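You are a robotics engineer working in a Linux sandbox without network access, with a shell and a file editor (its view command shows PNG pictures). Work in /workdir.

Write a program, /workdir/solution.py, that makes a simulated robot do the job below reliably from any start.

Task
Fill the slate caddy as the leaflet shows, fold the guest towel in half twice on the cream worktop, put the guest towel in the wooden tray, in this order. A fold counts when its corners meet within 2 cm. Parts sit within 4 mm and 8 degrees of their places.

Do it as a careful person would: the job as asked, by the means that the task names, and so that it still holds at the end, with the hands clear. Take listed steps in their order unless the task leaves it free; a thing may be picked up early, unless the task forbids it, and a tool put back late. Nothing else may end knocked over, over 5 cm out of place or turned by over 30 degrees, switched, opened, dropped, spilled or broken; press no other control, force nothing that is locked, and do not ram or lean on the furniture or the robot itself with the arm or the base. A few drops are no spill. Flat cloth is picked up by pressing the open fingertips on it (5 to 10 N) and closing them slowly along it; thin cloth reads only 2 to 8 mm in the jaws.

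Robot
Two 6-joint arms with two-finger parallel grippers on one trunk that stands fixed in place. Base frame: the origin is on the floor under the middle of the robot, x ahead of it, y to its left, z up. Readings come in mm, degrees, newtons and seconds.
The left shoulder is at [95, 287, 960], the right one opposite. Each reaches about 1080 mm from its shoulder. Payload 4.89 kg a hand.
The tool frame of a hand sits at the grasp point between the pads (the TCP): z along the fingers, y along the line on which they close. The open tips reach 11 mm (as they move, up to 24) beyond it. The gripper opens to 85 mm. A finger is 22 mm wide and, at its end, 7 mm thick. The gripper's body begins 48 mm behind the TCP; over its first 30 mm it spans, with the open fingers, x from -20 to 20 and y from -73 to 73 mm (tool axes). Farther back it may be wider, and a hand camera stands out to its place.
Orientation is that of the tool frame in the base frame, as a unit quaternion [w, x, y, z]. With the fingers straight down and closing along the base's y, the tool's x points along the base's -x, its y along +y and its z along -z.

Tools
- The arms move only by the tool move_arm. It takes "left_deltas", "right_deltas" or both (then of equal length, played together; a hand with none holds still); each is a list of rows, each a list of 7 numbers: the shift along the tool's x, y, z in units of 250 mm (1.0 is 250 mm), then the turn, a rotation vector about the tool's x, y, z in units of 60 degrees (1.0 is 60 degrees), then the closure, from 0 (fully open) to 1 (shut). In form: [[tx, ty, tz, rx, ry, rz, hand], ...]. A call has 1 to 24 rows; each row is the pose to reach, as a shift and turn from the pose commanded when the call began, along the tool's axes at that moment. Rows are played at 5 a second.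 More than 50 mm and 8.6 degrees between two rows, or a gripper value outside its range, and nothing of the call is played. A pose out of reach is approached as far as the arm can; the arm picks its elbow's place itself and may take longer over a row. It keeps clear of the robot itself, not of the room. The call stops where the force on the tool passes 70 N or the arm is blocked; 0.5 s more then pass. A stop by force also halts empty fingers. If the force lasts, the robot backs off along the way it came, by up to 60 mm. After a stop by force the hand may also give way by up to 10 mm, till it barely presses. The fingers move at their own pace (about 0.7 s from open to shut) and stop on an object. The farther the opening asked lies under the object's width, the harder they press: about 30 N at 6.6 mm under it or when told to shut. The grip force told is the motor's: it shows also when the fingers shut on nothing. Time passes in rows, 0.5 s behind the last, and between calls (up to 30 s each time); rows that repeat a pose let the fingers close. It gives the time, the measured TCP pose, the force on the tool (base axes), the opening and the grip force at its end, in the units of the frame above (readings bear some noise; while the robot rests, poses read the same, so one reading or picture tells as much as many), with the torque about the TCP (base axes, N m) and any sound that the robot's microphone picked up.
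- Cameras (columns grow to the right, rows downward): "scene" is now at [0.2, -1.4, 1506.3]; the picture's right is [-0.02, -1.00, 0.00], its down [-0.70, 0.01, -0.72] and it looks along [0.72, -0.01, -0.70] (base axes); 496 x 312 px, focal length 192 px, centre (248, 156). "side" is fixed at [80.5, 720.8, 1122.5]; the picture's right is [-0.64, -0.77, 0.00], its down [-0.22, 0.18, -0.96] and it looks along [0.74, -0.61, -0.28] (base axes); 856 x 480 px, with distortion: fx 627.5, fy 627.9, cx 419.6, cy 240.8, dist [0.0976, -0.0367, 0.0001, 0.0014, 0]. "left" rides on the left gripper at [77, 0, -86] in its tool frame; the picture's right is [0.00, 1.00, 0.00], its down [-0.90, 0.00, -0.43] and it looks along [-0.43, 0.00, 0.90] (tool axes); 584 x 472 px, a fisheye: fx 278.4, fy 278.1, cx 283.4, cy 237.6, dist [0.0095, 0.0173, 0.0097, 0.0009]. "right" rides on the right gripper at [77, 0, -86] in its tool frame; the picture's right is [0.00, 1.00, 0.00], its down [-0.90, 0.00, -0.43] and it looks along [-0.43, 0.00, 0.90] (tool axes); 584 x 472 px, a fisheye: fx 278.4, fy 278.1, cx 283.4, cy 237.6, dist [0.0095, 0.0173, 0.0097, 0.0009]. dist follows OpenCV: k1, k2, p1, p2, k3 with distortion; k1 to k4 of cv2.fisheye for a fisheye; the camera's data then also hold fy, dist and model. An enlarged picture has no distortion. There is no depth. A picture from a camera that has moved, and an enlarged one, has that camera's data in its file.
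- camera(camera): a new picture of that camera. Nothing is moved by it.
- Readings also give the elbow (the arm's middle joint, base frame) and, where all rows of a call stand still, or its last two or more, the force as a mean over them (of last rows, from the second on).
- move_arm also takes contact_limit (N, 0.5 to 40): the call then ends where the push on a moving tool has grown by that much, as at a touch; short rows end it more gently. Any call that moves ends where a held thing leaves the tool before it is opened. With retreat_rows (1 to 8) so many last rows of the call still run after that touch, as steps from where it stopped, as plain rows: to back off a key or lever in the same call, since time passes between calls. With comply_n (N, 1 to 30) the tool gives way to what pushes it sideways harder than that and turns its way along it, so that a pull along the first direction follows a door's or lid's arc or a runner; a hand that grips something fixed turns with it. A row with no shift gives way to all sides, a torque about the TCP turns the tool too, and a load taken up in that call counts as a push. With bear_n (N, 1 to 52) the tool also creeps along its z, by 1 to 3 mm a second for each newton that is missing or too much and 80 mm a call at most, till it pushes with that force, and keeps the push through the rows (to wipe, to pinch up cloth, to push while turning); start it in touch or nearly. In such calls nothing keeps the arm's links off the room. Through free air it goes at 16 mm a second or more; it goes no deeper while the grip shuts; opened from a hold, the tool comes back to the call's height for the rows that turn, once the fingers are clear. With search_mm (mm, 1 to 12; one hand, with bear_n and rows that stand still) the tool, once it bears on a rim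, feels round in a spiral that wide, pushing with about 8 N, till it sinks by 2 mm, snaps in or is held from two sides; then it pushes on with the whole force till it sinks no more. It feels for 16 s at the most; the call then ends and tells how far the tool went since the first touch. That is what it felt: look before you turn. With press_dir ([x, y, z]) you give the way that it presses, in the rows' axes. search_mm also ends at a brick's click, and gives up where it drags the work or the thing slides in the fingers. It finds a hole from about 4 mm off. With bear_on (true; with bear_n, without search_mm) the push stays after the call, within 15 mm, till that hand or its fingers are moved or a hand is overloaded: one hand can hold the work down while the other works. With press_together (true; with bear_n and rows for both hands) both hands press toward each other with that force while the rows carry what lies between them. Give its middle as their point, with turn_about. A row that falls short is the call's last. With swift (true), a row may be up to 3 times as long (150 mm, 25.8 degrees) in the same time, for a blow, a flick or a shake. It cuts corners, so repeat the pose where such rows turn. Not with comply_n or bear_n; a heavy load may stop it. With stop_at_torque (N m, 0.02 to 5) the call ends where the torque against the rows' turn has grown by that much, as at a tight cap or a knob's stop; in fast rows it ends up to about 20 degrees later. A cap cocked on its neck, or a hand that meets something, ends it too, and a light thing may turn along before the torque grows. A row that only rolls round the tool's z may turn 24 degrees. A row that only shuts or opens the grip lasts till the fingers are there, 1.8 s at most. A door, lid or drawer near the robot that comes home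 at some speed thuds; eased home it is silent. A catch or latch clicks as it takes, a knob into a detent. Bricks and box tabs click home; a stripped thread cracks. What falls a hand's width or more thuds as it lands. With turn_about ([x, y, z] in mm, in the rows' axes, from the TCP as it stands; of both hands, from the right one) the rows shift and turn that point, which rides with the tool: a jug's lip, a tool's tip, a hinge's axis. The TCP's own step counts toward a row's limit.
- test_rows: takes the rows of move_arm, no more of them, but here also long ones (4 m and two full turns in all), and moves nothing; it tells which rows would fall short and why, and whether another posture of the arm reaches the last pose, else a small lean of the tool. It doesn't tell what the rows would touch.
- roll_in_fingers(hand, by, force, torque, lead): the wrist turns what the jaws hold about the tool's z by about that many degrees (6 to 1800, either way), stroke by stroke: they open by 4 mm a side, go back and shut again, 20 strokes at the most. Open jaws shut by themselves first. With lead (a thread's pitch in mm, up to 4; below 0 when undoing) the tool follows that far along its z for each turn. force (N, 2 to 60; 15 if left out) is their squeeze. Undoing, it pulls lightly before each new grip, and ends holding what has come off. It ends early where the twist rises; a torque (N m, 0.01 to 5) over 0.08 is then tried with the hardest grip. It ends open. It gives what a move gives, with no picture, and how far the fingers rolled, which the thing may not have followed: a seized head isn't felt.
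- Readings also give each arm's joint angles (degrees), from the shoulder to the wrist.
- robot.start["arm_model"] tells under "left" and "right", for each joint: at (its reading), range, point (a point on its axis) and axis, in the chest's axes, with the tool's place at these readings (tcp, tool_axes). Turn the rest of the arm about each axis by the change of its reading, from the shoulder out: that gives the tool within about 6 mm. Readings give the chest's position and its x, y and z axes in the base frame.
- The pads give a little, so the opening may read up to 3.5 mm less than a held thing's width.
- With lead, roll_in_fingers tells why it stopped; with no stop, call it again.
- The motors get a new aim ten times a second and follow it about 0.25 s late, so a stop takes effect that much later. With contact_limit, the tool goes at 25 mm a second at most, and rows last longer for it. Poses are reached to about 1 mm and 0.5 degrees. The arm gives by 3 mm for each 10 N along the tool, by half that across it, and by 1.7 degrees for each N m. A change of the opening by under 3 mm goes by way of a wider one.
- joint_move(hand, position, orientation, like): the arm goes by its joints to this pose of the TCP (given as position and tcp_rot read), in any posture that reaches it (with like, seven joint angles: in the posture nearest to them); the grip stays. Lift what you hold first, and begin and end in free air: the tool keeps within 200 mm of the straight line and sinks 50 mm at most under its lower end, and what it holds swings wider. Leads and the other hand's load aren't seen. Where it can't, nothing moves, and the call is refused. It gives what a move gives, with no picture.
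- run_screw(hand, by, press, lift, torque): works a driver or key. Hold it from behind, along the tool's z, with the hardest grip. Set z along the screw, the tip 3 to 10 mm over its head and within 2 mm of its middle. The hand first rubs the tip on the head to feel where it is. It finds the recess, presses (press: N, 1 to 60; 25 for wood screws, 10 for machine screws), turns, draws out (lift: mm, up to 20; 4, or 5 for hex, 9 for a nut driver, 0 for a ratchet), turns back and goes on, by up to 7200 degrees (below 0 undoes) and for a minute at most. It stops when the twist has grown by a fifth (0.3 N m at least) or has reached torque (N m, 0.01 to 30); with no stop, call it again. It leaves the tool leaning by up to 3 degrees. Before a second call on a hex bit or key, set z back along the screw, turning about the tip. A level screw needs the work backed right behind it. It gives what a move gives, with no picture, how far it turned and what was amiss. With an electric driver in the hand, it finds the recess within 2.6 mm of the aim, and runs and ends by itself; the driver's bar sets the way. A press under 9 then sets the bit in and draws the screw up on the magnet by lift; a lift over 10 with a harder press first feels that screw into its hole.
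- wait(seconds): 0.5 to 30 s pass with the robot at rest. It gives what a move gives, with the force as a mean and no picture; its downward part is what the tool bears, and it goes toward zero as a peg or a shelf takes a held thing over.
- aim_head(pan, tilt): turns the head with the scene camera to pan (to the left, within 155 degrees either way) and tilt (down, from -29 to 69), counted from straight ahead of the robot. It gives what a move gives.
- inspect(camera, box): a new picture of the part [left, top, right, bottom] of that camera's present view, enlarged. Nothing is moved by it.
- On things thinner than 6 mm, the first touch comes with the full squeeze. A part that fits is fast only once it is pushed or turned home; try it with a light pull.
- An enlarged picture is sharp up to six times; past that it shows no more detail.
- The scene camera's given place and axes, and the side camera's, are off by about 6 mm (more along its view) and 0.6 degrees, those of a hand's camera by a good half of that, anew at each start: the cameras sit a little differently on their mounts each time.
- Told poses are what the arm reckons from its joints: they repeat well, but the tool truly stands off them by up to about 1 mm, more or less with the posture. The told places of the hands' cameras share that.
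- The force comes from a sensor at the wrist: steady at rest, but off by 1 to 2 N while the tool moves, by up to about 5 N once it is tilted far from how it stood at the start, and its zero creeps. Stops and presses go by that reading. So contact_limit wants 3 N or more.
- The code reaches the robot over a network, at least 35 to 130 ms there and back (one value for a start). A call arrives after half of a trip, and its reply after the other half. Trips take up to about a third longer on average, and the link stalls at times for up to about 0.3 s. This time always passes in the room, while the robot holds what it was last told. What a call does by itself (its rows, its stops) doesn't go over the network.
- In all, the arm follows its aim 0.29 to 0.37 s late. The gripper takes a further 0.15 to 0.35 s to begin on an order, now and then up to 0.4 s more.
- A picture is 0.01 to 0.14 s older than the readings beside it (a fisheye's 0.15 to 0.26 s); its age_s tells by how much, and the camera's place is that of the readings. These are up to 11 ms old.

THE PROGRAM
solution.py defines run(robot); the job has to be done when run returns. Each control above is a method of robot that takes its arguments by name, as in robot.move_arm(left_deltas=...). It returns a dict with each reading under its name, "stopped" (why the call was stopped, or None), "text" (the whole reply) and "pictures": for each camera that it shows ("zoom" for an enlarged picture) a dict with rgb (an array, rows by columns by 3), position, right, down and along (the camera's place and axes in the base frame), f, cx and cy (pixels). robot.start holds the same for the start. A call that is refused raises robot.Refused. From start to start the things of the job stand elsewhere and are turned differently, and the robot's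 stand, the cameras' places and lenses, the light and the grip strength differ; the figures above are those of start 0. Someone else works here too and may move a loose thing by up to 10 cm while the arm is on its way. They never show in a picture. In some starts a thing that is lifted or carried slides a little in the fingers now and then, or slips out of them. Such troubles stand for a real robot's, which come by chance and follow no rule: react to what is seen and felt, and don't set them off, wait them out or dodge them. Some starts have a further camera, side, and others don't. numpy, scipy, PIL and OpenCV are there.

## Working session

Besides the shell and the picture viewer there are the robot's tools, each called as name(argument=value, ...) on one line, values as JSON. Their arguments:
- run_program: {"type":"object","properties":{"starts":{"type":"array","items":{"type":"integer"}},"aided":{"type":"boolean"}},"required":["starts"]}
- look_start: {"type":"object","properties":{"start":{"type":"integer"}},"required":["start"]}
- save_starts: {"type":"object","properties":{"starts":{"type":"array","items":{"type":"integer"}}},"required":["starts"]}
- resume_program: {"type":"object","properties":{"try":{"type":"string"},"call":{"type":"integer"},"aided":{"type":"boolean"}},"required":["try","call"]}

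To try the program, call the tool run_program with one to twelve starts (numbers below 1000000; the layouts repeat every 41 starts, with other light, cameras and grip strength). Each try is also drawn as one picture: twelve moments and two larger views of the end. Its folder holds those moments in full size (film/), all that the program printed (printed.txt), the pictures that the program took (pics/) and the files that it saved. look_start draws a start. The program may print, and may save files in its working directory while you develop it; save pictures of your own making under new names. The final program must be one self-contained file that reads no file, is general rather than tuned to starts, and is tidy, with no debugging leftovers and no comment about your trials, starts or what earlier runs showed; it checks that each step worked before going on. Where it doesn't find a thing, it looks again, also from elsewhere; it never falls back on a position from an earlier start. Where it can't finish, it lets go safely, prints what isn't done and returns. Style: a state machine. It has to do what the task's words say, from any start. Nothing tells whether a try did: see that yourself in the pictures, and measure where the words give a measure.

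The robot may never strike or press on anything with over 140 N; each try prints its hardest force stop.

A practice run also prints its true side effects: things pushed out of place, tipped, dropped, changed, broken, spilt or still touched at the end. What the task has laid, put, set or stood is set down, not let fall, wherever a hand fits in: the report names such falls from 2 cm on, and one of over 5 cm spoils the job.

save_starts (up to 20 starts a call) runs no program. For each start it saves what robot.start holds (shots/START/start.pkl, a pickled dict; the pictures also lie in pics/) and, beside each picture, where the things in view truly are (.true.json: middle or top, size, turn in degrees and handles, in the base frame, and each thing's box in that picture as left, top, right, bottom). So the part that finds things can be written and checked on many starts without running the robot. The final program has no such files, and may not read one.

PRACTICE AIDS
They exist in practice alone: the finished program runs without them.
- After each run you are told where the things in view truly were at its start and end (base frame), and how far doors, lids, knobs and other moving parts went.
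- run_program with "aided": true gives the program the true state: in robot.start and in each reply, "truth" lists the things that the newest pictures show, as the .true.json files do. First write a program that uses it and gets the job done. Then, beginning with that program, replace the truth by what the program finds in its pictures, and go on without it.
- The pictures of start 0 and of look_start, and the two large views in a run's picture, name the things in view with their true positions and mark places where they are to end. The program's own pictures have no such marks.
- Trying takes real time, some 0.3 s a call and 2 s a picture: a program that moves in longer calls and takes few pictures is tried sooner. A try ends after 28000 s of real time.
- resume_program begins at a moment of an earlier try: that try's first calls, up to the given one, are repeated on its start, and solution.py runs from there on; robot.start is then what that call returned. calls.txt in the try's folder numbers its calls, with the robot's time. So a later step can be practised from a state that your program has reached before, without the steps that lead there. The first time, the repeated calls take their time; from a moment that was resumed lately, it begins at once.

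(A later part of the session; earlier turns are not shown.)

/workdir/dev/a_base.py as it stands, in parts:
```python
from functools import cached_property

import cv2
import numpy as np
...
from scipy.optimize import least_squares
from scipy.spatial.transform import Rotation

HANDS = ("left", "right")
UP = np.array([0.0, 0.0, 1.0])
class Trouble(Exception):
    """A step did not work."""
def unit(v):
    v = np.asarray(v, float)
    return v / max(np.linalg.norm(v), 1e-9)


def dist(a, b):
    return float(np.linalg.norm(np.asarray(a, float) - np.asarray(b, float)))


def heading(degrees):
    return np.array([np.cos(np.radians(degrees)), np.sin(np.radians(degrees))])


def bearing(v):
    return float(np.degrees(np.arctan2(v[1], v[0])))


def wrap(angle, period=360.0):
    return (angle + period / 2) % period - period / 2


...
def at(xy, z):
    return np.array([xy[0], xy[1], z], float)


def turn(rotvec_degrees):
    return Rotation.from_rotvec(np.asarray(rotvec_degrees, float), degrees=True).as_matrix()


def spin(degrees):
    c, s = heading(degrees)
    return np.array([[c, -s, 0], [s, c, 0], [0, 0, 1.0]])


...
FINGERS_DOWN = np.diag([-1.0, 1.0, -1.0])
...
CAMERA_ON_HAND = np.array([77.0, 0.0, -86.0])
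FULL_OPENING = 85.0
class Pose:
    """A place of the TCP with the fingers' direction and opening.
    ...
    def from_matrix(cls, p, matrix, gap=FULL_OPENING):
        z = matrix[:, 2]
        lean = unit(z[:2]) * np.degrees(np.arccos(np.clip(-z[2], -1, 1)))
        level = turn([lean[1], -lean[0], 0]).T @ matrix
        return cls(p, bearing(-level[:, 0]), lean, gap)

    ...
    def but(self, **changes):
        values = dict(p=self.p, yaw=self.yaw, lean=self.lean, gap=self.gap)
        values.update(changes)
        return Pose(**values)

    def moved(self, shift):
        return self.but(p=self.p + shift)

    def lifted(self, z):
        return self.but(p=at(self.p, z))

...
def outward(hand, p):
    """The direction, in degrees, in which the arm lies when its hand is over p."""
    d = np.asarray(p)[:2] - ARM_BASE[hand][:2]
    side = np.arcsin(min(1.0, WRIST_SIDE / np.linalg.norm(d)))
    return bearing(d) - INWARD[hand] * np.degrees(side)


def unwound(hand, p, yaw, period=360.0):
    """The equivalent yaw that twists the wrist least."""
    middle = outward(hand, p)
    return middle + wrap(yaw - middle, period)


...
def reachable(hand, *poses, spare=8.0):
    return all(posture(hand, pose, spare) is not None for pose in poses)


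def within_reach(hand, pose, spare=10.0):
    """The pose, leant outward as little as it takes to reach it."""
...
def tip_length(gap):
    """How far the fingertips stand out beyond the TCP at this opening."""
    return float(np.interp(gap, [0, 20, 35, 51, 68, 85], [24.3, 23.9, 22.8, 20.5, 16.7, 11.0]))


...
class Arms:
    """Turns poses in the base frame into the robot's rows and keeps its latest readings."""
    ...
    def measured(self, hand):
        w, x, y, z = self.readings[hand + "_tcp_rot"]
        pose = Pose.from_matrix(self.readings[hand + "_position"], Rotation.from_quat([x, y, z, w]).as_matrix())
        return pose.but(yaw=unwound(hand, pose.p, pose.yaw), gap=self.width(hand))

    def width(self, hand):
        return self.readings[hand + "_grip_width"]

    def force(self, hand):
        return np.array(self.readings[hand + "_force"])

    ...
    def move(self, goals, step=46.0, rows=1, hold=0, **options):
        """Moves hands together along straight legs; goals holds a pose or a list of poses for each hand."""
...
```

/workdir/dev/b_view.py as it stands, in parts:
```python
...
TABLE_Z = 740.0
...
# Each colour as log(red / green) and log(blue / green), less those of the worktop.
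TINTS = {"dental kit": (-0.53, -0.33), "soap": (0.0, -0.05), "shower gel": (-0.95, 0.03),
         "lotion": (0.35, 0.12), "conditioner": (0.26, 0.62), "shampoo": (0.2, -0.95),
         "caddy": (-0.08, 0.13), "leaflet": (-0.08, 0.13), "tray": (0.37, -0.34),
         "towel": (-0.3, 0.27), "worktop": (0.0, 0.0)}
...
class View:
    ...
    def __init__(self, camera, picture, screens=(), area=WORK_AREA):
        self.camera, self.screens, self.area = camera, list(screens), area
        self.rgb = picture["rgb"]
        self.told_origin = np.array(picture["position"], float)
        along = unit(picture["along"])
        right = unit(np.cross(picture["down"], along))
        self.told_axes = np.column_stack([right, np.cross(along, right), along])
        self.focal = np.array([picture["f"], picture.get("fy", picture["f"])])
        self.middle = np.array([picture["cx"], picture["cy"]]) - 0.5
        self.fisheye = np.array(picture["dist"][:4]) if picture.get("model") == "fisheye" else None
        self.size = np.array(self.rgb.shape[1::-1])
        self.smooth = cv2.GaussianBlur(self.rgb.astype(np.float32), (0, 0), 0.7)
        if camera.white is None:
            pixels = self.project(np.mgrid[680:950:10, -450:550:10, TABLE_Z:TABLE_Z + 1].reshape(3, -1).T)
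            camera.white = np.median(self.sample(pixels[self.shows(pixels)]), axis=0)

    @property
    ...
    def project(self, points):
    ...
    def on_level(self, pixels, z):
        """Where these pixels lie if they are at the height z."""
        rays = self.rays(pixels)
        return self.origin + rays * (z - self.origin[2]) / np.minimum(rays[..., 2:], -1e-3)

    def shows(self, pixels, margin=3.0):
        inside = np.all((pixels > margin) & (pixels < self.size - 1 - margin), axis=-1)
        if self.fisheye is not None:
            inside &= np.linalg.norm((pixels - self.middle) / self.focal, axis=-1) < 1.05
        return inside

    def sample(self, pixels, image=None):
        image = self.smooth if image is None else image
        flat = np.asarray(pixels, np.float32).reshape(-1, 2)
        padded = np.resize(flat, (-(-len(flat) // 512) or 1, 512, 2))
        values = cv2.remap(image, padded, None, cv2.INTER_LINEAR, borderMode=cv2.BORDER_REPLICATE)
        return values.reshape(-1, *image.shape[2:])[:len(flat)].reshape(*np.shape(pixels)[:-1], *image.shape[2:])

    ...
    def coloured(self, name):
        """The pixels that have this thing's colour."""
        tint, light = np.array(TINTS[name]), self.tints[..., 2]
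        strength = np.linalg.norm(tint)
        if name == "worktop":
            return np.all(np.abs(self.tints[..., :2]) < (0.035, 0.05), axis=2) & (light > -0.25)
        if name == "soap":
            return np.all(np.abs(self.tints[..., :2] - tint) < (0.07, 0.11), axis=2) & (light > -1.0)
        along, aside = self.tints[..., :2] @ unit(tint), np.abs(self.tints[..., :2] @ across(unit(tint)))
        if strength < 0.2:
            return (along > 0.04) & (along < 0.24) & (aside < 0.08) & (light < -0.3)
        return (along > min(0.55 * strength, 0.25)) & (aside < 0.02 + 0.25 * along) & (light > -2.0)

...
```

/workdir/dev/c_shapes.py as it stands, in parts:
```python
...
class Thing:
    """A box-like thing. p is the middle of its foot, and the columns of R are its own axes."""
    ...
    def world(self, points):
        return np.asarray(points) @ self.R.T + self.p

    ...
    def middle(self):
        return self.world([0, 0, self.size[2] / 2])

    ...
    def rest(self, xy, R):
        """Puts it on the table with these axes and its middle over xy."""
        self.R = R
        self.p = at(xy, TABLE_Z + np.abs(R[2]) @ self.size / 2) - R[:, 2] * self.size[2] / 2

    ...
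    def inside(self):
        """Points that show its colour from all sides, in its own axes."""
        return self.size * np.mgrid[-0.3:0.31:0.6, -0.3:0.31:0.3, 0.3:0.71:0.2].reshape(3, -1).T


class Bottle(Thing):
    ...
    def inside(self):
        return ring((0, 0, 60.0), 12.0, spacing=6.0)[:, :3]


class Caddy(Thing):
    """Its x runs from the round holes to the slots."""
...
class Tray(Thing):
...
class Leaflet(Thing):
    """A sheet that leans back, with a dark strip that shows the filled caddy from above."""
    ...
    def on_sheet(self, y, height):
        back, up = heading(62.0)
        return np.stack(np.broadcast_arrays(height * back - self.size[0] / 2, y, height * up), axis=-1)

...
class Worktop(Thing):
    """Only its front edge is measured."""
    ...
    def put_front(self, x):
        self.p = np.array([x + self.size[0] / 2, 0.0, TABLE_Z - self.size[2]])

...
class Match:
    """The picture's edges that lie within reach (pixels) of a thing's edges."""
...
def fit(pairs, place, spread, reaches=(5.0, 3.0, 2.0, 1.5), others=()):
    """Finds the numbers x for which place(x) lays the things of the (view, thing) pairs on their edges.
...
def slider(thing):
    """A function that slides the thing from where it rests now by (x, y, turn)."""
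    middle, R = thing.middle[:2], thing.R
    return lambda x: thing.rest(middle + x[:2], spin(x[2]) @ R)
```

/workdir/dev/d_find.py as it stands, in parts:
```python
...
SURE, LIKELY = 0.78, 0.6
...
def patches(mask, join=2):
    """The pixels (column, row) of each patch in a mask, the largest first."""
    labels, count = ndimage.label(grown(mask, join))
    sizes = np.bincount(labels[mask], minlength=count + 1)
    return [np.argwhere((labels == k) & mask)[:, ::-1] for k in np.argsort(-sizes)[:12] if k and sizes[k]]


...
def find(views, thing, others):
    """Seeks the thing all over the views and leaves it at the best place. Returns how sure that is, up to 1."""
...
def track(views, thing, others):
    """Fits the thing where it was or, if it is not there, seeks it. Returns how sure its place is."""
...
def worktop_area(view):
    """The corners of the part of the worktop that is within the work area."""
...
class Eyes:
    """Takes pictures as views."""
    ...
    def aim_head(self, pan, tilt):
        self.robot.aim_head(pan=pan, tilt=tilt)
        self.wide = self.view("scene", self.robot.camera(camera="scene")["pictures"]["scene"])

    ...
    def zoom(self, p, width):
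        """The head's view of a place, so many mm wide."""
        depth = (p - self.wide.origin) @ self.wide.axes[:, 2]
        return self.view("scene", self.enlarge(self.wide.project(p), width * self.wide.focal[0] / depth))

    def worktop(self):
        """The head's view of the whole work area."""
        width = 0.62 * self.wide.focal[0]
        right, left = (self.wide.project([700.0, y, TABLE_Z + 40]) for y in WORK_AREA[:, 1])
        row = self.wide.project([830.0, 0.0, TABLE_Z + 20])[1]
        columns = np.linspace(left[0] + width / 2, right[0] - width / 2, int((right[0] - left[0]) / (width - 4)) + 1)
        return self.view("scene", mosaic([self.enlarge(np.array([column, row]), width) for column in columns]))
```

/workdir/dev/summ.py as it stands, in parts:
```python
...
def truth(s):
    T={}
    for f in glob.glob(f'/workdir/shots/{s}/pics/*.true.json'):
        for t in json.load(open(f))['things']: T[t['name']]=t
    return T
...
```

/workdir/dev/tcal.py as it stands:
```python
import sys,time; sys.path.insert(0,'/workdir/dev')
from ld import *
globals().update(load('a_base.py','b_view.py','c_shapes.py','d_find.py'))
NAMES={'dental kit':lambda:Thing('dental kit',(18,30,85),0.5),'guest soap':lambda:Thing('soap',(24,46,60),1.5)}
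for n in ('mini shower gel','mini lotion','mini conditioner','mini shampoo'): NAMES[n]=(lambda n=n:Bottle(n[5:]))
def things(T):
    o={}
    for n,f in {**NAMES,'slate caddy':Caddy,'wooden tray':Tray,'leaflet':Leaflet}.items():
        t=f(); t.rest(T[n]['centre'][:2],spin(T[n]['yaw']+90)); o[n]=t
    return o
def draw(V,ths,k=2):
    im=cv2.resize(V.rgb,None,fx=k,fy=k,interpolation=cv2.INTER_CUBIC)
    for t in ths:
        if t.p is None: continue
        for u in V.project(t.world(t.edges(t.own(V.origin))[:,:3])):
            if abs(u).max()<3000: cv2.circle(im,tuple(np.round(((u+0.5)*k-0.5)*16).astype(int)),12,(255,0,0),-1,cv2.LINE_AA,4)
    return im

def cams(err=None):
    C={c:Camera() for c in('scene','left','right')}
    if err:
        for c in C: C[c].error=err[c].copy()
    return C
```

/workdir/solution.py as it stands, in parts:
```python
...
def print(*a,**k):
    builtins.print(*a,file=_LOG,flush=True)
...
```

View /workdir/out/m.png

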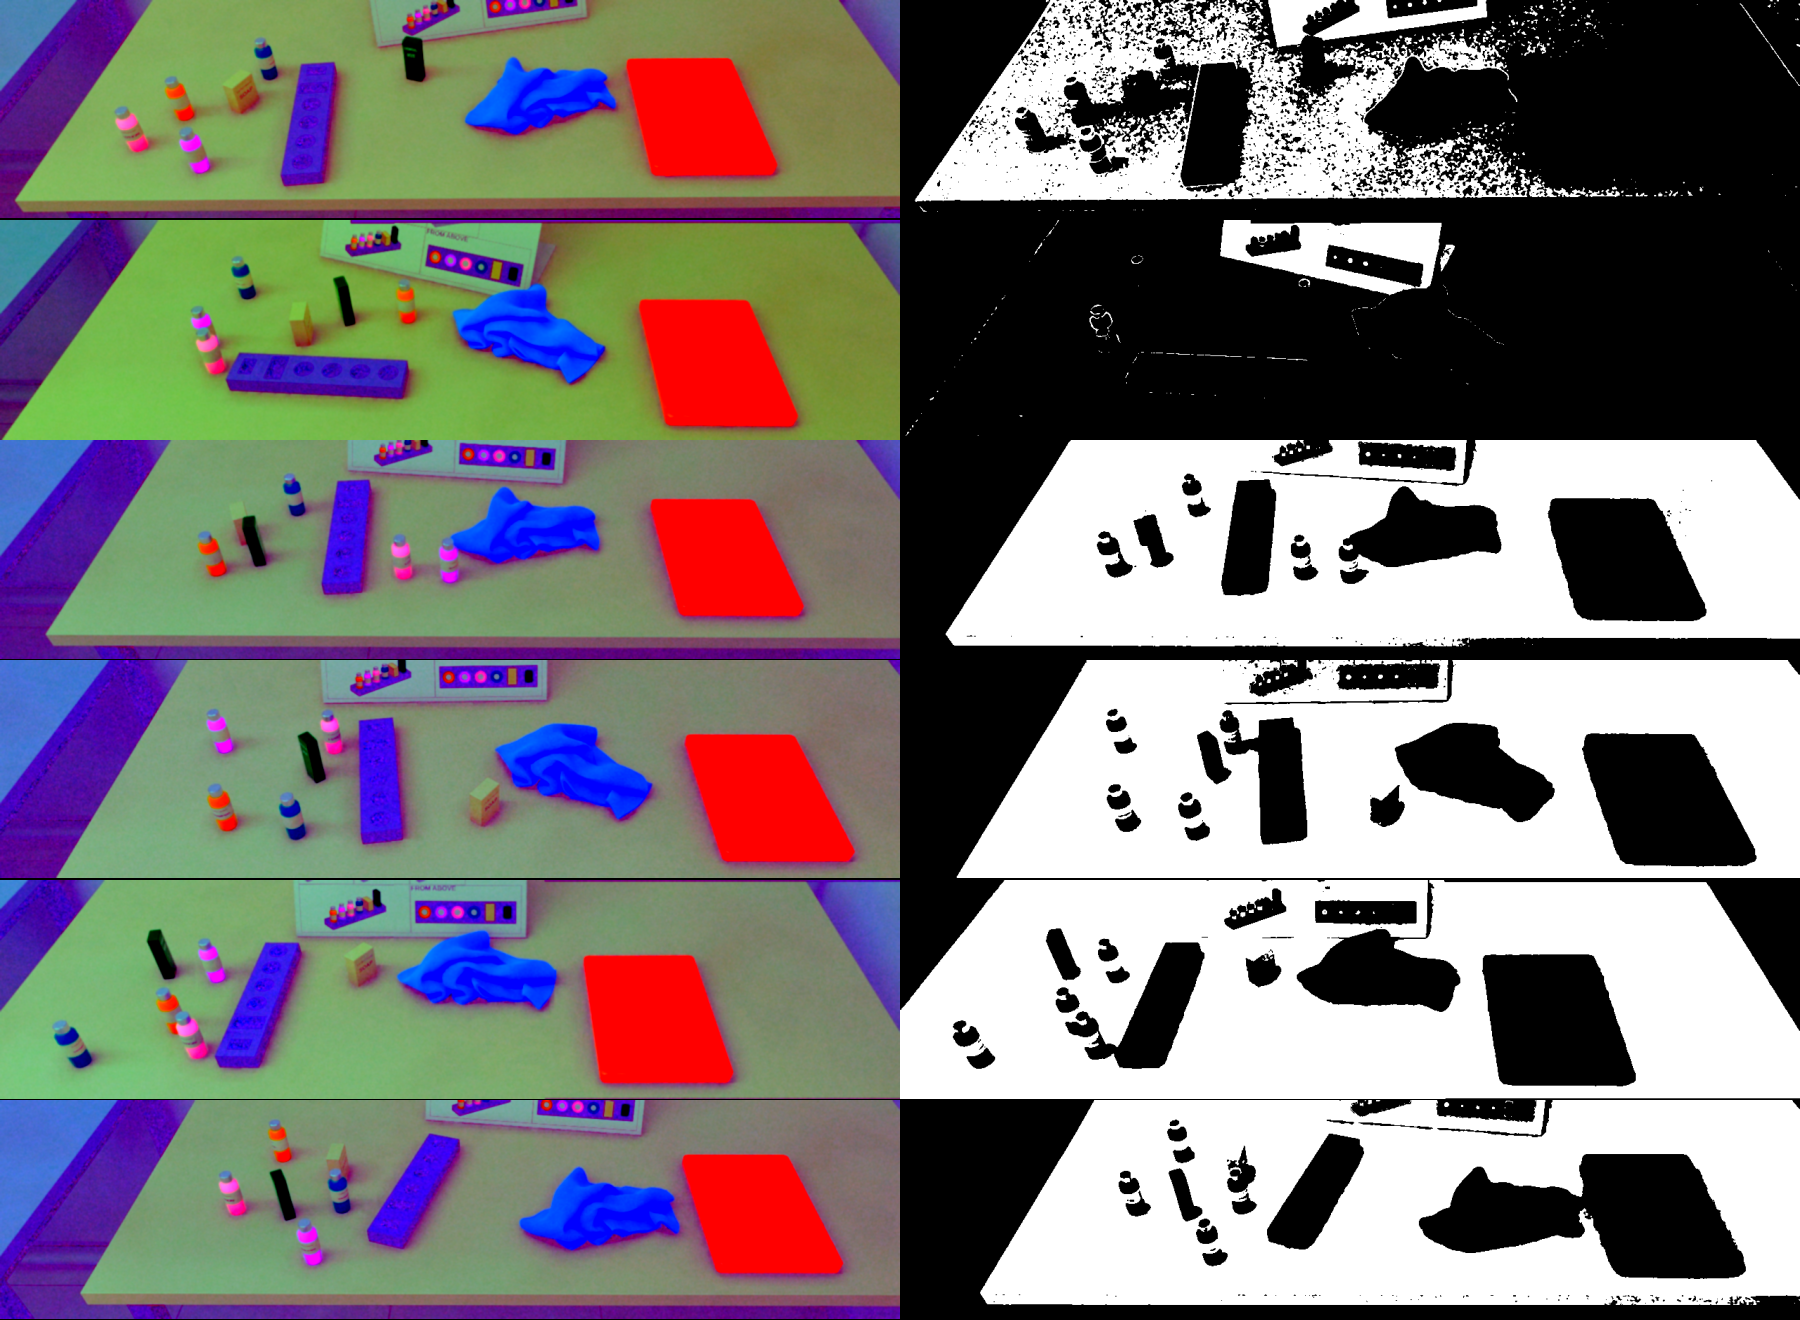

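```bash
cd /workdir && python3 - <<'E'
s=open('dev/b_view.py').read()
s=s.replace('''            pixels = self.project(np.mgrid[680:950:10, -450:550:10, TABLE_Z:TABLE_Z + 1].reshape(3, -1).T)
            camera.white = np.median(self.sample(pixels[self.shows(pixels)]), axis=0)
''','''            camera.white = self.worktop_colour()

    def worktop_colour(self):
        """The commonest colour among the lighter ones on the worktop."""
        pixels = self.project(np.mgrid[660:950:8, -500:550:8, TABLE_Z:TABLE_Z + 1].reshape(3, -1).T)
        colours = self.sample(pixels[self.shows(pixels)]) + 4
        green = np.percentile(colours[:, 1], 60)
        colours = colours[colours[:, 1] > 0.8 * green]
        return np.median(colours / colours[:, 1:2], axis=0) * green - 4
''').replace('< (0.035, 0.05), axis=2) & (light > -0.25)','< (0.035, 0.05), axis=2) & (light > -0.4)').replace('"soap": (0.0, -0.05)','"soap": (0.0, -0.03)').replace('< (0.07, 0.11)','< (0.07, 0.09)')
open('dev/b_view.py','w').write(s)
E
python3 /tmp/v9.py hand
cp /tmp/v9.py dev/t_find.py
```

```text
[ 623. -640. 1250.  722.] [645. 710.]
0 2.7 addy 1.00 0.6 |  kit 0.89 1.9/-11 |  gel 0.86 1.4 | tion 0.92 1.3 | oner 0.96 0.9 | mpoo 0.91 1.3 | soap 0.95 1.3
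[ 601. -640. 1250.  622.] [595. 610.]
1 6.4 addy 1.00 1.6 |  kit 0.98 1.3 |  gel 0.91 0.2 | tion 0.97 1.0 | oner 0.94 0.6 | mpoo none | soap 0.75 184.4/49 LY
[ 621. -640. 1250.  622.] [645. 610.]
11 7.2 addy 1.00 1.9 |  kit 0.86 0.5 |  gel 0.89 0.7 | tion 0.88 0.2 | oner 0.87 1.0 | mpoo 0.84 0.5 | soap 0.64 78.1/-36
[ 627. -620. 1250.  818.] [595. 810.]
17 2.7 addy 1.00 0.9 |  kit 0.88 0.5 |  gel none | tion 0.86 0.4 | oner 0.92 0.3 | mpoo 1.00 0.3 | soap 0.89 0.4
[ 617. -640. 1250.  630.] [595. 610.]
22 3.0 addy 1.00 6.3 |  kit 0.86 5.3/2 |  gel 0.94 3.1 | tion 0.95 2.9 | oner 0.93 2.4 | mpoo 0.91 2.8 | soap 0.96 4.9/4
[ 611. -640. 1250.  622.] [595. 610.]
25 9.2 addy 1.00 3.1 |  kit 0.91 2.0 |  gel 0.93 2.0 | tion 0.55 1.7 | oner 0.89 1.3 | mpoo 0.94 1.9 | soap 0.82 3.7/-2
[ 605. -640. 1250.  618.] [595. 610.]
31 6.3 addy 0.97 1.3 |  kit 0.90 1.2 |  gel 0.90 1.1 | tion 0.89 1.2 | oner 0.95 1.5 | mpoo none | soap 0.92 208.0/-58 LY
[ 623. -640. 1250.  670.] [645. 660.]
33 12.9 addy 1.00 1.6 |  kit 0.92 0.5 |  gel 0.79 1.2 | tion 0.83 2.1 | oner 0.91 1.7 | mpoo 0.85 1.0 | soap 0.85 0.8
[ 613. -618. 1250.  818.] [595. 810.]
34 5.2 addy 1.00 1.7 |  kit 0.95 1.3/2 |  gel 0.89 1.3 | tion 1.00 1.5 | oner 0.90 0.9 | mpoo 0.96 1.0 | soap 0.92 2.7
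[ 605. -640. 1250.  776.] [595. 760.]
40 5.7 addy 1.00 2.0 |  kit 0.97 2.6/2 |  gel 1.00 2.8 | tion 0.82 1.2 | oner 0.87 2.9 | mpoo 0.98 1.9 | soap 0.97 2.3
[ 597. -640. 1250.  764.] [595. 760.]
5 12.2 addy 1.00 2.6 |  kit 0.93 1.3 |  gel 0.92 1.2 | tion 0.90 1.4 | oner 0.97 1.2 | mpoo 0.99 1.1 | soap 0.84 1.6
[ 611. -640. 1250.  722.] [595. 710.]
8 5.0 addy 1.00 0.8 |  kit 0.95 1.8/-2 |  gel 0.90 0.8 | tion 0.98 0.6 | oner 0.91 0.7 | mpoo 0.86 1.8 | soap 0.94 1.1
```

```bash
cd /workdir && cat > dev/f_grip.py <<'E'


# ----------------------------------------------------------------------------
# Choosing how to hold a part
# ----------------------------------------------------------------------------

HOVER = 85.0
TRAVEL_Z = 925.0


def hand_points(pose):
    """Points on the outside of the fingers, the gripper's body and its camera."""
    half = pose.gap / 2
    points = [(a * wide, side * (half + b * thick), z)
              for z, wide, thick in ((tip_length(pose.gap), 11, 7), (8, 11, 8), (-4, 11, 10), (-16, 11, 16),
                                     (-30, 14, 26), (-48, 20, 33))
              for a in (-1, 0, 1) for b in (0, 0.5, 1) for side in (-1, 1)]
    points += [(x, y, z) for x in (-20, 20) for y in range(-60, 61, 20) for z in (-48, -75)]
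    points += [(*(42 * heading(angle)), z) for angle in range(0, 360, 30) for z in (-90, -130, -170)]
    points += [CAMERA_ON_HAND + (x, y, z) for x in (-20, 0, 20) for y in (-20, 0, 20) for z in (-20, 8)]
    return np.array(points) @ pose.R.T + pose.p


def room_for(pose, things):
    """The least distance from the hand to the worktop and to these things."""
    points = hand_points(pose)
    return min([points[:, 2].min() - TABLE_Z] + [thing.room(points).min() for thing in things])


class Grip:
    """How a part lies in the hand: its foot p and its axes R in the tool's frame."""

    def __init__(self, part, height, pitch, flat=False):
        self.R = (spin(90 * flat) @ turn([0, pitch, 0]) @ FINGERS_DOWN).T
        self.p = -self.R @ (UP * height)
        self.width = part.size[0 if flat else 1]

    def hand_pose(self, hand, p, R):
        """The pose at which the hand holds the part with its foot at p and with the axes R."""
        tool = R @ self.R.T
        pose = Pose.from_matrix(p - tool @ self.p, tool, min(self.width + 17, FULL_OPENING))
        return pose.but(yaw=unwound(hand, pose.p, pose.yaw))

    def carry(self, part, pose):
        part.p, part.R = pose.p + pose.R @ self.p, pose.R @ self.R


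def like_axes(part, R):
    """The axes that leave the part looking as it does with R."""
    return [R @ spin(twist) for twist in range(0, 360, 15 if isinstance(part, Bottle) else 180)]


def best_axes(hand, grip, p, choices, things):
    """Of these axes for a part at p, those at which the hand is most at ease: (cost, axes)."""
    best = (np.inf, None)
    for R in choices:
        pose = grip.hand_pose(hand, p, R)
        cost = np.linalg.norm(pose.lean) / 8 + (abs(pose.yaw - outward(hand, pose.p)) / 100) ** 2
        if cost < best[0] and abs(pose.R[2, 1]) < 0.05 and reachable(hand, pose, pose.moved(UP * HOVER)):
            room = min(room_for(pose.moved(UP * rise), things) for rise in (0, 20, 40))
            cost += max(0.0, 9 - room) ** 2 / 8
            if room > 2.5 and cost < best[0]:
                best = (cost, R)
    return best


def plan_grip(hand, part, goal, goal_choices, things, flat=False):
    """The best way to take the part to the goal: (cost, grip, its axes here, its axes there)."""
    best = (np.inf, None, None, None)
    high, low = min(part.size[2] - 8, 56.0), min(part.size[2] - 16, 48.0)
    for pitch in sorted(range(-90, 91, 5), key=abs):
        for height in (high, low):
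            extra = 0.5 * (height == low)
            if abs(pitch) / 8 + extra >= best[0]:
                continue
            grip = Grip(part, height, pitch, flat)
            there, goal_axes = best_axes(hand, grip, goal, goal_choices, things)
            if there + extra < best[0]:
                here, axes = best_axes(hand, grip, part.p, like_axes(part, part.R), things)
                if here + there + extra < best[0]:
                    best = (here + there + extra, grip, axes, goal_axes)
    return best
E
cat > dev/g_caddy.py <<'E'


# ----------------------------------------------------------------------------
# States: surveying the worktop and filling the caddy
# ----------------------------------------------------------------------------

PARK = {"left": Pose([300, 740, 1060], 50), "right": Pose([330, -660, 1060], -30)}
FILLER = "left"


class Scene:
    """What is known of the things, and the means to learn more and to move."""

    def __init__(self, robot):
        self.robot, self.arms = robot, Arms(robot)
        self.eyes = Eyes(robot, self.arms)
        self.caddy, self.tray, self.leaflet, self.worktop = Caddy(), Tray(), Leaflet(), Worktop()
        self.parts = [Thing("dental kit", (18, 30, 85), 0.5), Thing("soap", (24, 46, 60), 1.5),
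                      *map(Bottle, ("shower gel", "lotion", "conditioner", "shampoo"))]
        self.seated = []

    def things(self, *but):
        """The rigid things whose places are known."""
        return [thing for thing in (self.caddy, self.tray, self.leaflet, *self.parts)
                if thing.p is not None and thing not in but]

    def seat(self, part):
        """Where the part's foot belongs."""
        places = [x for x, _, _ in Caddy.SLOTS] + list(Caddy.HOLES)
        return self.caddy.world([places[self.parts.index(part)], 0, Caddy.FLOOR])

    def settle_seated(self):
        for part in self.seated:
            part.p, part.R = self.seat(part), self.caddy.R

    def track_caddy(self, views):
        trust = track(views, self.caddy, self.things())
        self.settle_seated()
        return trust

    def travel(self, goals, z=TRAVEL_Z, **options):
        """Moves hands to their goals over the tops of the things, and lets them come to rest."""
        ways = {}
        for hand, goal in goals.items():
            now = self.arms.aim[hand]
            ways[hand] = [within_reach(hand, pose.lifted(max(pose.p[2], z))) for pose in (now, goal)] + [goal]
        if self.arms.move(ways, hold=2, **options):
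            raise Trouble("a hand was stopped on its way")

    def park(self, *hands):
        self.travel({hand: PARK[hand].but(gap=self.arms.aim[hand].gap) for hand in hands or HANDS}, z=1000)


class Survey(Scene):
    def survey(self):
        """Finds the caddy and the tray with the head."""
        self.park()
        self.eyes.aim_head(pan=0, tilt=42)
        view = self.eyes.worktop()
        self.eyes.area = worktop_area(view)
        for thing in (self.caddy, self.tray):
            trust = find([view], thing, self.things())
            note('coarse',thing.name,trust,S.err(thing)) #dev
            if trust < 0.35:
                thing.p = None
                self.look_around(thing)
        return self.calibrate_hands

    def look_around(self, thing):
        """Seeks a thing with the hands' cameras, from one place after another."""
        for hand, x, y, yaw in (("left", 760, 480, 0), ("left", 760, 220, 0), ("right", 760, -60, 0),
                                ("right", 760, -360, 0), ("left", 800, 330, 70), ("left", 800, 400, -70)):
            self.park(*(other for other in HANDS if other != hand))
            self.travel({hand: within_reach(hand, Pose([x, y, 1000], yaw))})
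            before = thing.p, thing.R
            trust = find([self.eyes.hand(hand)], thing, self.things())
            note('look_around',thing.name,trust,S.err(thing)) #dev
            if trust > SURE:
                return
            thing.p, thing.R = before
        thing.p = None
        raise Trouble(f"the {thing.name} is nowhere to be seen")

    def calibrate_hands(self):
        """Learns how each hand's camera sits from several views of the caddy or the tray."""
        targets = {"left": self.caddy, "right": self.tray}
        views = {hand: [] for hand in HANDS}
        for dx, dy, z, yaw in ((-10, 0, 1000, 0), (-20, -30, 910, -80), (-10, 0, 930, 0), (-20, 30, 910, 80)):
            self.travel({hand: within_reach(hand, Pose(at(thing.middle[:2] + (dx, dy), z), yaw))
                         for hand, thing in targets.items()}, z=z)
            for hand, thing in targets.items():
                views[hand].append(self.eyes.hand(hand))
                if len(views[hand]) == 1:
                    find(views[hand], thing, self.things())
        for hand, thing in targets.items():
            camera, slide = self.eyes.cameras[hand], slider(thing)

            def place(x):
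                slide(x[:3])
                camera.error = x[3:]

            matches = fit([(view, thing) for view in views[hand]], place, [4, 4, 1] + [4] * 3 + [0.4] * 3,
                          (12, 7, 4, 2, 1.5, 1.5))
            note('cal',hand,camera.error,[m.support() for m in matches],S.err(thing)) #dev
            if min(match.support() for match in matches) < LIKELY:
                camera.error = np.zeros(6)
                return self.survey
        self.measure_front(views["left"][:1] + views["right"])
        return self.calibrate_head

    def measure_front(self, views):
        """Finds the worktop's front edge, which shows against the floor from above."""
        def support(x):
            self.worktop.put_front(x)
            return sum(Match(view, self.worktop, 1.5).support() for view in views)

        rough = max(np.arange(-25.0, 60.0, 1.5) + self.eyes.area[0, 0], key=support)
        fit([(view, self.worktop) for view in views], lambda x: self.worktop.put_front(rough + x[0]), [3.0], (2, 1.5))
        self.eyes.area = np.array([[self.worktop.front, self.eyes.area[0, 1]], self.eyes.area[1]])
        note('front',self.worktop.front) #dev

    def calibrate_head(self):
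        """Learns how the head's camera sits from what the hands have measured."""
        self.park()
        view, camera = self.eyes.worktop(), self.eyes.cameras["scene"]
        known = (self.caddy, self.tray)
        places = [(thing.p, thing.R) for thing in known]
        for thing in known:
            find([view], thing, [])
        seen = view.project(np.vstack([thing.world(thing.inside()) for thing in known]))
        for thing, place in zip(known, places):
            thing.p, thing.R = place
        points, spread = np.vstack([thing.world(thing.inside()) for thing in known]), np.repeat([7.0, 0.6], 3)

        def misfit(x):
            camera.error = x
            return np.r_[(view.project(points) - seen).ravel() / 4, x / spread]

        rough = least_squares(misfit, np.zeros(6)).x
        matches = fit([(view, thing) for thing in (*known, self.worktop)],
                      lambda x: setattr(camera, "error", rough + x), spread, (6, 4, 2, 1.5, 1.5))
        note('cal head',camera.error,[m.support() for m in matches]) #dev
        if min(match.support() for match in matches[:2]) < LIKELY:
            camera.error = np.zeros(6)
            return self.survey
        self.read_leaflet(view)
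        self.note_parts(view)
        return self.choose_part

    def read_leaflet(self, view):
        """Puts the bottles in the order that the leaflet's strip shows, counted from the slots."""
        if find([view], self.leaflet, self.things()) < 0.4:
            self.look_around(self.leaflet)
        close = self.eyes.zoom(self.leaflet.world(self.leaflet.on_sheet(-60, 80)), 420)
        trust = track([close], self.leaflet, self.things())
        around = 7.5 * heading(np.arange(0, 360, 20))
        rings = [self.leaflet.world(self.leaflet.on_sheet(y + around[0], 50.5 + around[1])) for y in Leaflet.RINGS]
        tints = [unit(close.sample(close.project(points), close.tints)[:, :2].mean(axis=0)) for points in rings]
        self.parts[2:] = max(permutations(self.parts[2:]), key=lambda order: sum(
            unit(TINTS[part.name]) @ tint for part, tint in zip(order, tints)))
        note('leaflet',trust,S.err(self.leaflet),[p.name for p in self.parts[2:]],[unit(TINTS[p.name])@t for p,t in zip(self.parts[2:],tints)]) #dev

    def note_parts(self, view):
        """Updates the places of the parts that are not in the caddy; the pale soap comes last."""
        for part in sorted(self.parts, key=lambda part: part.name == "soap"):
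            if part not in self.seated:
                trust = track([view], part, self.things())
                note(' part',part.name,trust,S.err(part)) #dev
                if trust < LIKELY:
                    part.p = None


class Filling(Survey):
    grip = None

    @property
    def part(self):
        """The part whose turn it is."""
        return next((part for part in self.parts if part not in self.seated), None)

    def take_stock(self):
        """Looks over the whole worktop again."""
        self.park()
        view = self.eyes.worktop()
        if self.track_caddy([view]) < LIKELY:
            self.look_around(self.caddy)
        self.note_parts(view)
        return self.choose_part

    def choose_part(self):
        if self.part is None:
            return self.check_caddy
        if self.part.p is None:
            self.look_around(self.part)
        return self.pick_part

    def plan(self):
        """Chooses the grip, and the goal: the part's seat or, failing that, a spot from which to take it anew."""
        part, others = self.part, self.things(self.part)
        self.goal = None
        cost, self.grip, axes, self.goal_axes = plan_grip(
            FILLER, part, self.seat(part), like_axes(part, self.caddy.R), others)
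        if self.grip is None:
            spot = self.free_spot(others)
            ways = [spin(outward(FILLER, spot) + yaw) for yaw in range(0, 360, 30)]
            cost, self.grip, axes, self.goal_axes = min(
                (plan_grip(FILLER, part, spot, ways, others, flat) for flat in (False, True)), key=lambda plan: plan[0])
            self.goal = spot
        if self.grip is None:
            raise Trouble(f"there is no way to take the {part.name}")
        pose = self.grip.hand_pose(FILLER, part.p, axes)
        note('plan',part.name,cost,'spot',self.goal,'lean',pose.lean,'yaw',pose.yaw) #dev
        return pose

    def free_spot(self, things):
        """A spot on the bare worktop, in easy reach and far from the things."""
        (front, _), (_, left) = self.eyes.area
        spots = np.mgrid[front + 70:840:15, 50:left - 80:15, TABLE_Z:TABLE_Z + 1].reshape(3, -1).T
        view = self.eyes.worktop()
        pixels = patches(view.coloured("towel") & view.work_area)[:1]
        cloth = np.vstack([np.zeros((1, 3))] + [view.on_level(patch[::20], TABLE_Z + 15) for patch in pixels])
        room = np.min([thing.room(spots) for thing in things] + [cdist(spots, cloth).min(axis=1)], axis=0)
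        return spots[np.argmax(np.minimum(room, 110) - 0.05 * np.abs(spots[:, 0] - 740))]

    def pick_part(self):
        part, arms = self.part, self.arms
        for _ in range(4):
            pose = self.plan()
            self.travel({FILLER: pose.moved(UP * HOVER)})
            view, planned = self.eyes.hand(FILLER), part.middle
            trust = track([view], part, self.things())
            note('hover',trust,'moved',dist(part.middle,planned),S.err(part)); S.keep('hover '+part.name,view,trust<SURE) #dev
            if trust < LIKELY:
                part.p = None
                return self.take_stock
            if dist(part.middle, planned) < 10:
                pose = self.plan()
                if dist(pose.p[:2], arms.aim[FILLER].p[:2]) < 10 and abs(pose.yaw - arms.aim[FILLER].yaw) < 35:
                    break
        else:
            return self.take_stock
        arms.move({FILLER: [pose.moved(UP * 70), pose.moved(UP * 58)]})
        if arms.move({FILLER: pose}, contact_limit=4):
            note('pick touched',arms.aim[FILLER].p-pose.p) #dev
            arms.move({FILLER: pose.moved(UP * HOVER)})
            return self.take_stock
        arms.move({FILLER: pose.but(gap=0)})
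        note('closed',arms.width(FILLER),arms.force(FILLER),'off',arms.aim[FILLER].p-pose.p) #dev
        if not self.holding():
            arms.move({FILLER: [pose, pose.moved(UP * HOVER)]})
            return self.take_stock
        arms.move({FILLER: [pose.but(gap=0).moved(UP * rise) for rise in (8, HOVER)]}, step=30)
        return self.insert_part if self.goal is None else self.stand_part

    def holding(self):
        return -5 < self.arms.width(FILLER) - self.grip.width < 2.5

    def carried_to(self, p, R):
        return self.grip.hand_pose(FILLER, p, R).but(gap=0)

    def check_grip(self, views):
        """Measures how the part lies between the fingers, where it may have slid and turned."""
        part, grip, pose = self.part, self.grip, self.arms.measured(FILLER)
        p, R = grip.p, grip.R

        def place(x):
            swing = turn([0, x[3], 0])
            grip.p, grip.R = swing @ p + x[:3], swing @ R
            grip.carry(part, pose)

        matches = fit([(view, part) for view in views], place, (2.0, 0.5, 3.0, 3.0), (6, 4, 2, 1.5, 1.5), self.things())
        note(' in hand',grip.p-p,'pitch',np.degrees(np.arcsin((grip.R@R.T)[0,2])),[m.support() for m in matches],'err',S.err(part)) #dev
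        return max(match.support() for match in matches)

    def insert_part(self):
        part, arms, depth = self.part, self.arms, self.caddy.size[2] - Caddy.FLOOR
        axes = self.caddy.R.T @ self.goal_axes

        def above(height):
            return self.carried_to(self.seat(part) + UP * height, self.caddy.R @ axes)

        self.travel({FILLER: within_reach(FILLER, above(100))})
        for height in (depth + 12, depth + 4):
            if not self.holding():
                return self.lost_part
            self.grip.carry(part, arms.measured(FILLER))
            view, seat = self.eyes.hand(FILLER), self.seat(part)
            trust = self.track_caddy([view])
            note('caddy',trust,'moved',dist(seat,self.seat(part)),S.err(self.caddy)); S.keep('insert '+part.name,view,True) #dev
            self.check_grip([view])
            arms.move({FILLER: above(height)}, step=25, hold=2)
        stopped = arms.move({FILLER: above(-3)}, contact_limit=5)
        self.grip.carry(part, arms.measured(FILLER))
        note('down',bool(stopped),'foot',part.p-self.seat(part),arms.force(FILLER)) #dev
        if part.p[2] - self.seat(part)[2] > 3:
            press = (arms.aim[FILLER].R.T @ -UP).tolist()
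            arms.move({FILLER: arms.aim[FILLER]}, rows=3, bear_n=8, search_mm=4, press_dir=press)
            self.grip.carry(part, arms.measured(FILLER))
            note('searched',part.p-self.seat(part),arms.force(FILLER),arms.readings['text'][:300]) #dev
        self.let_go()
        self.seated.append(part)
        self.settle_seated()
        view=self.eyes.hand(FILLER); note('seated?',S.err(part)); S.keep('seated '+part.name,view,True) #dev
        return self.choose_part

    def let_go(self):
        pose = self.arms.aim[FILLER].but(gap=min(self.grip.width + 14, FULL_OPENING))
        self.arms.move({FILLER: pose})
        self.arms.move({FILLER: within_reach(FILLER, pose.moved(UP * HOVER))}, step=30, hold=2)

    def stand_part(self):
        """Stands the part on a free spot, to take it anew."""
        part = self.part
        self.travel({FILLER: self.carried_to(self.goal + UP * 60, self.goal_axes)})
        if not self.holding():
            return self.lost_part
        self.check_grip([self.eyes.hand(FILLER)])
        self.arms.move({FILLER: self.carried_to(self.goal + UP * 15, self.goal_axes)})
        self.arms.move({FILLER: self.carried_to(self.goal - UP * 8, self.goal_axes)}, contact_limit=4)
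        part.rest(self.goal[:2], self.goal_axes)
        self.let_go()
        return self.pick_part

    def lost_part(self):
        note('LOST',self.part.name) #dev
        self.part.p = None
        return self.take_stock

    def check_caddy(self):
        self.park()
        return None
E
cat > dev/x_log.py <<'E'

import time, pickle, builtins, traceback
_LOG=open('log.txt','a')
def _f(v):
    if isinstance(v,(float,np.floating)): return f'{v:.2f}' if abs(v)<10 else f'{v:.1f}'
    if isinstance(v,(np.ndarray,list,tuple)): return '['+' '.join(_f(x) for x in v)+']'
    return str(v)
def note(*a): builtins.print(f"[{S.n} {S.r['t']:.0f}s]",*map(_f,a),file=_LOG,flush=True)
TN={'caddy':'slate caddy','tray':'wooden tray','soap':'guest soap'}
class Spy:
    def __init__(s,robot):
        s._r=robot; s.start=robot.start; s.Refused=robot.Refused; s.truth={}; s._note(robot.start); s.n=0; s.t0=time.time(); s.k=0; s.last=None
    def _note(s,r):
        for t in r.get('truth') or []: s.truth[t['name']]=t
        if 'left_position' in r: s.r=r
        return r
    def __getattr__(s,k):
        f=getattr(s._r,k)
        def g(**a):
            r=s._note(f(**a)); s.n+=1
            if r.get('stopped') and 'changed by as much' not in r['stopped']: note('  STOP',r['stopped'][:200])
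            if 'ound' in r.get('text','') and 'sound' in r: note('  SOUND',r.get('sound'))
            return r
        return g
    def err(s,t):
        T=s.truth.get(TN.get(t.name,t.name)) or s.truth.get('mini '+t.name)
        if t.p is None: return 'none'
        if not T: return '@'+_f(t.middle)+('' if t.standing else ' lying')
        return 'e'+_f(t.middle-T['centre']+[0,0,-0.5*(t.size[2]%2 and isinstance(t,Bottle))])+('' if isinstance(t,Bottle) else f" y{wrap(bearing(t.R[:,1])-T['yaw'],180):.1f}")+(f" TILT{T['tilt']}" if T['tilt'] else '')+('' if t.standing else ' lying')
    def keep(s,tag,v,yes=True):
        if not yes: return
        s.k+=1
        d={k:x for k,x in vars(v).items() if k in('rgb','told_origin','told_axes','focal','middle','fisheye','size','area')}
        pickle.dump(dict(tag=tag,view=d,error=v.camera.error,white=v.camera.white,screens=[(x.p,x.radii) for x in v.screens],truth=dict(s.truth),n=s.n,
            aim={h:vars(s.job.arms.measured(h)) for h in HANDS},things={t.name:(t.p,t.R) for t in s.job.things()}),open(f'v{s.k:03d}.pkl','wb'))
    def own(s): return np.array(s.truth['guest towel']['own_corners'])
    def st(s,tag=''):
        r=s.r; note(tag,*[f"{h[0]} {np.round(r[h+'_position']).astype(int).tolist()} F{r[h+'_force']} w{r[h+'_grip_width']}" for h in HANDS])
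    def tw(s,tag=''):
        t=s.truth['guest towel']; note('    towel',tag,np.array(t['own_corners']).astype(int).tolist(),'open',t['lies_open'],'top',t['top_z'])
E
cat > dev/r_caddy.py <<'E'

def run(robot):
    global S
    S=Spy(robot); J=Filling(S); S.job=J
    state=J.survey
    for _ in range(40):
        if not state: break
        try: state=state()
        except Exception: note('EXC',traceback.format_exc()); break
    note('end',time.time()-S.t0)
E
python3 - <<'E'
s=open('/workdir/dev/a_base.py').read()
s=s.replace('from functools import cached_property\n','from functools import cached_property\nfrom itertools import permutations\n').replace('from scipy.spatial.transform','from scipy.spatial.distance import cdist\nfrom scipy.spatial.transform')
open('/workdir/dev/a_base.py','w').write(s)
E
cat > dev/mk.sh <<'E'
#!/bin/bash
# mk.sh runner [extra...]: development build
cd /workdir/dev; cat a_base.py b_view.py c_shapes.py d_find.py f_grip.py g_caddy.py $(ls h_*.py i_*.py 2>/dev/null) x_log.py "$@" > ../solution.py; python3 -m py_compile ../solution.py && wc -l ../solution.py
E
chmod +x dev/mk.sh; dev/mk.sh r_caddy.py
```

```text
1409 ../solution.py
```

run_program(starts=[0,1,5,8], aided=true)

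```text
start 0: the program ran to its end; ended at 199 s after 115 calls; force stops 0; side effects: none; picture: runs/024_start0/film.png
truly, at the start (base frame, mm): slate caddy middle [807.0, 306.0, 753.0], turned -85.0 degrees; mini shampoo middle [830.0, 526.0, 780.0], turned 172.0 degrees; mini conditioner middle [709.0, 460.0, 780.0], turned 136.0 degrees; mini lotion middle [757.0, 576.0, 780.0], turned -74.0 degrees; mini shower gel middle [936.0, 408.0, 780.0], turned 3.0 degrees; guest soap middle [857.0, 432.0, 770.0], turned -27.0 degrees; dental kit middle [928.0, 143.0, 782.0], turned -108.0 degrees; guest towel middle [853.0, -72.0, 762.0], its own corners [[858.0, 17.0, 743.0], [818.0, -114.0, 743.0], [831.0, -202.0, 752.0], [909.0, -4.0, 744.0]], 25% lying open; cream worktop top [1005.0, 0.0, 740.0], turned -90.0 degrees; towel tray top [820.0, -335.0, 746.0], turned -90.0 degrees
truly, at the end (base frame, mm): slate caddy middle [808.0, 306.0, 753.0], turned -86.0 degrees; mini shampoo middle [699.0, 297.0, 786.0], turned 161.0 degrees; mini conditioner middle [743.0, 301.0, 786.0], turned 125.0 degrees; mini lotion middle [786.0, 303.0, 786.0], turned -97.0 degrees; mini shower gel middle [830.0, 307.0, 786.0], turned -8.0 degrees; guest soap middle [873.0, 311.0, 776.0], turned -85.0 degrees; dental kit middle [920.0, 315.0, 788.0], turned -86.0 degrees; guest towel middle [853.0, -72.0, 762.0], its own corners [[858.0, 17.0, 743.0], [818.0, -114.0, 743.0], [831.0, -202.0, 752.0], [909.0, -4.0, 744.0]], 25% lying open; cream worktop top [1005.0, 0.0, 740.0], turned -90.0 degrees; towel tray top [820.0, -335.0, 746.0], turned -90.0 degrees

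start 1: the program ran to its end; ended at 215 s after 116 calls; force stops 0; side effects: none; picture: runs/024_start1/film.png
truly, at the start (base frame, mm): slate caddy middle [806.0, 118.0, 753.0], turned -121.0 degrees; mini shampoo middle [987.0, 254.0, 780.0], turned -167.0 degrees; mini conditioner middle [769.0, 449.0, 780.0], turned -142.0 degrees; mini lotion middle [816.0, 281.0, 780.0], turned -163.0 degrees; mini shower gel middle [779.0, 388.0, 780.0], turned 164.0 degrees; guest soap middle [922.0, 249.0, 770.0], turned -172.0 degrees; dental kit middle [704.0, 403.0, 782.0], turned 63.0 degrees; guest towel middle [768.0, -175.0, 762.0], its own corners [[797.0, -95.0, 743.0], [720.0, -204.0, 743.0], [708.0, -289.0, 745.0], [840.0, -131.0, 744.0]], 26% lying open; cream worktop top [955.0, -100.0, 740.0], turned -90.0 degrees; towel tray top [770.0, -435.0, 746.0], turned -90.0 degrees
truly, at the end (base frame, mm): slate caddy middle [808.0, 120.0, 753.0], turned -122.0 degrees; mini shampoo middle [715.0, 177.0, 786.0], turned 173.0 degrees; mini conditioner middle [752.0, 155.0, 786.0], turned -174.0 degrees; mini lotion middle [790.0, 131.0, 786.0], turned -180.0 degrees; mini shower gel middle [827.0, 109.0, 786.0], turned 105.0 degrees; guest soap middle [875.0, 80.0, 784.0], turned -122.0 degrees; dental kit middle [905.0, 60.0, 789.0], turned 58.0 degrees; guest towel middle [768.0, -175.0, 762.0], its own corners [[797.0, -95.0, 743.0], [720.0, -204.0, 743.0], [708.0, -289.0, 745.0], [840.0, -131.0, 744.0]], 26% lying open; cream worktop top [955.0, -100.0, 740.0], turned -90.0 degrees; towel tray top [770.0, -435.0, 746.0], turned -90.0 degrees

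start 5: the program ran to its end; ended at 102 s after 53 calls; force stops 0; side effects: none; picture: runs/024_start5/film.png
truly, at the start (base frame, mm): slate caddy middle [815.0, 215.0, 753.0], turned 87.0 degrees; mini shampoo middle [722.0, 499.0, 780.0], turned -5.0 degrees; mini conditioner middle [652.0, 340.0, 780.0], turned 126.0 degrees; mini lotion middle [906.0, 527.0, 780.0], turned 138.0 degrees; mini shower gel middle [798.0, 444.0, 780.0], turned 70.0 degrees; guest soap middle [810.0, 387.0, 770.0], turned 37.0 degrees; dental kit middle [714.0, 315.0, 782.0], turned 58.0 degrees; guest towel middle [790.0, -9.0, 762.0], its own corners [[831.0, 74.0, 743.0], [738.0, -29.0, 743.0], [711.0, -116.0, 752.0], [871.0, 23.0, 744.0]], 26% lying open; cream worktop top [955.0, 50.0, 740.0], turned -90.0 degrees; towel tray top [770.0, -285.0, 746.0], turned -90.0 degrees; wooden tray middle [770.0, -285.0, 751.0], turned -90.0 degrees; leaflet middle [1078.0, 267.0, 873.0], turned -92.0 degrees
truly, at the end (base frame, mm): slate caddy middle [815.0, 215.0, 753.0], turned 87.0 degrees; mini shampoo middle [722.0, 499.0, 780.0], turned -5.0 degrees; mini conditioner middle [652.0, 340.0, 780.0], turned 126.0 degrees; mini lotion middle [906.0, 527.0, 780.0], turned 138.0 degrees; mini shower gel middle [798.0, 444.0, 780.0], turned 70.0 degrees; guest soap middle [877.0, 208.0, 796.0], turned -91.0 degrees; dental kit middle [703.0, 220.0, 788.0], turned 87.0 degrees; guest towel middle [790.0, -9.0, 762.0], its own corners [[831.0, 74.0, 743.0], [738.0, -29.0, 743.0], [711.0, -116.0, 752.0], [871.0, 23.0, 744.0]], 26% lying open; cream worktop top [955.0, 50.0, 740.0], turned -90.0 degrees; towel tray top [770.0, -285.0, 746.0], turned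 -90.0 degrees; leaflet middle [1078.0, 267.0, 873.0], turned -92.0 degrees

start 8: the program ran to its end; ended at 211 s after 118 calls; force stops 0; side effects: none; picture: runs/024_start8/film.png
truly, at the start (base frame, mm): slate caddy middle [722.0, 284.0, 753.0], turned -3.0 degrees; mini shampoo middle [871.0, 163.0, 780.0], turned 110.0 degrees; mini conditioner middle [799.0, 482.0, 780.0], turned -150.0 degrees; mini lotion middle [747.0, 456.0, 780.0], turned 162.0 degrees; mini shower gel middle [934.0, 459.0, 780.0], turned -119.0 degrees; guest soap middle [822.0, 331.0, 770.0], turned -175.0 degrees; dental kit middle [866.0, 266.0, 782.0], turned 25.0 degrees; guest towel middle [822.0, -31.0, 762.0], its own corners [[892.0, 26.0, 743.0], [769.0, -35.0, 743.0], [716.0, -103.0, 746.0], [917.0, -21.0, 748.0]], 25% lying open; cream worktop top [955.0, 0.0, 740.0], turned -90.0 degrees; towel tray top [770.0, -335.0, 746.0], turned -90.0 degrees; wooden tray middle [770.0, -335.0, 751.0], turned -90.0 degrees
truly, at the end (base frame, mm): slate caddy middle [721.0, 284.0, 753.0], turned -4.0 degrees; mini shampoo middle [713.0, 174.0, 786.0], turned 61.0 degrees; mini conditioner middle [717.0, 217.0, 786.0], turned 131.0 degrees; mini lotion middle [720.0, 263.0, 786.0], turned -173.0 degrees; mini shower gel middle [723.0, 306.0, 786.0], turned -62.0 degrees; guest soap middle [725.0, 349.0, 776.0], turned -3.0 degrees; dental kit middle [728.0, 394.0, 788.0], turned 176.0 degrees; guest towel middle [822.0, -31.0, 762.0], its own corners [[892.0, 26.0, 743.0], [769.0, -35.0, 743.0], [716.0, -103.0, 746.0], [917.0, -21.0, 748.0]], 25% lying open; cream worktop top [955.0, 0.0, 740.0], turned -90.0 degrees; towel tray top [770.0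, -335.0, 746.0], turned -90.0 degrees
```

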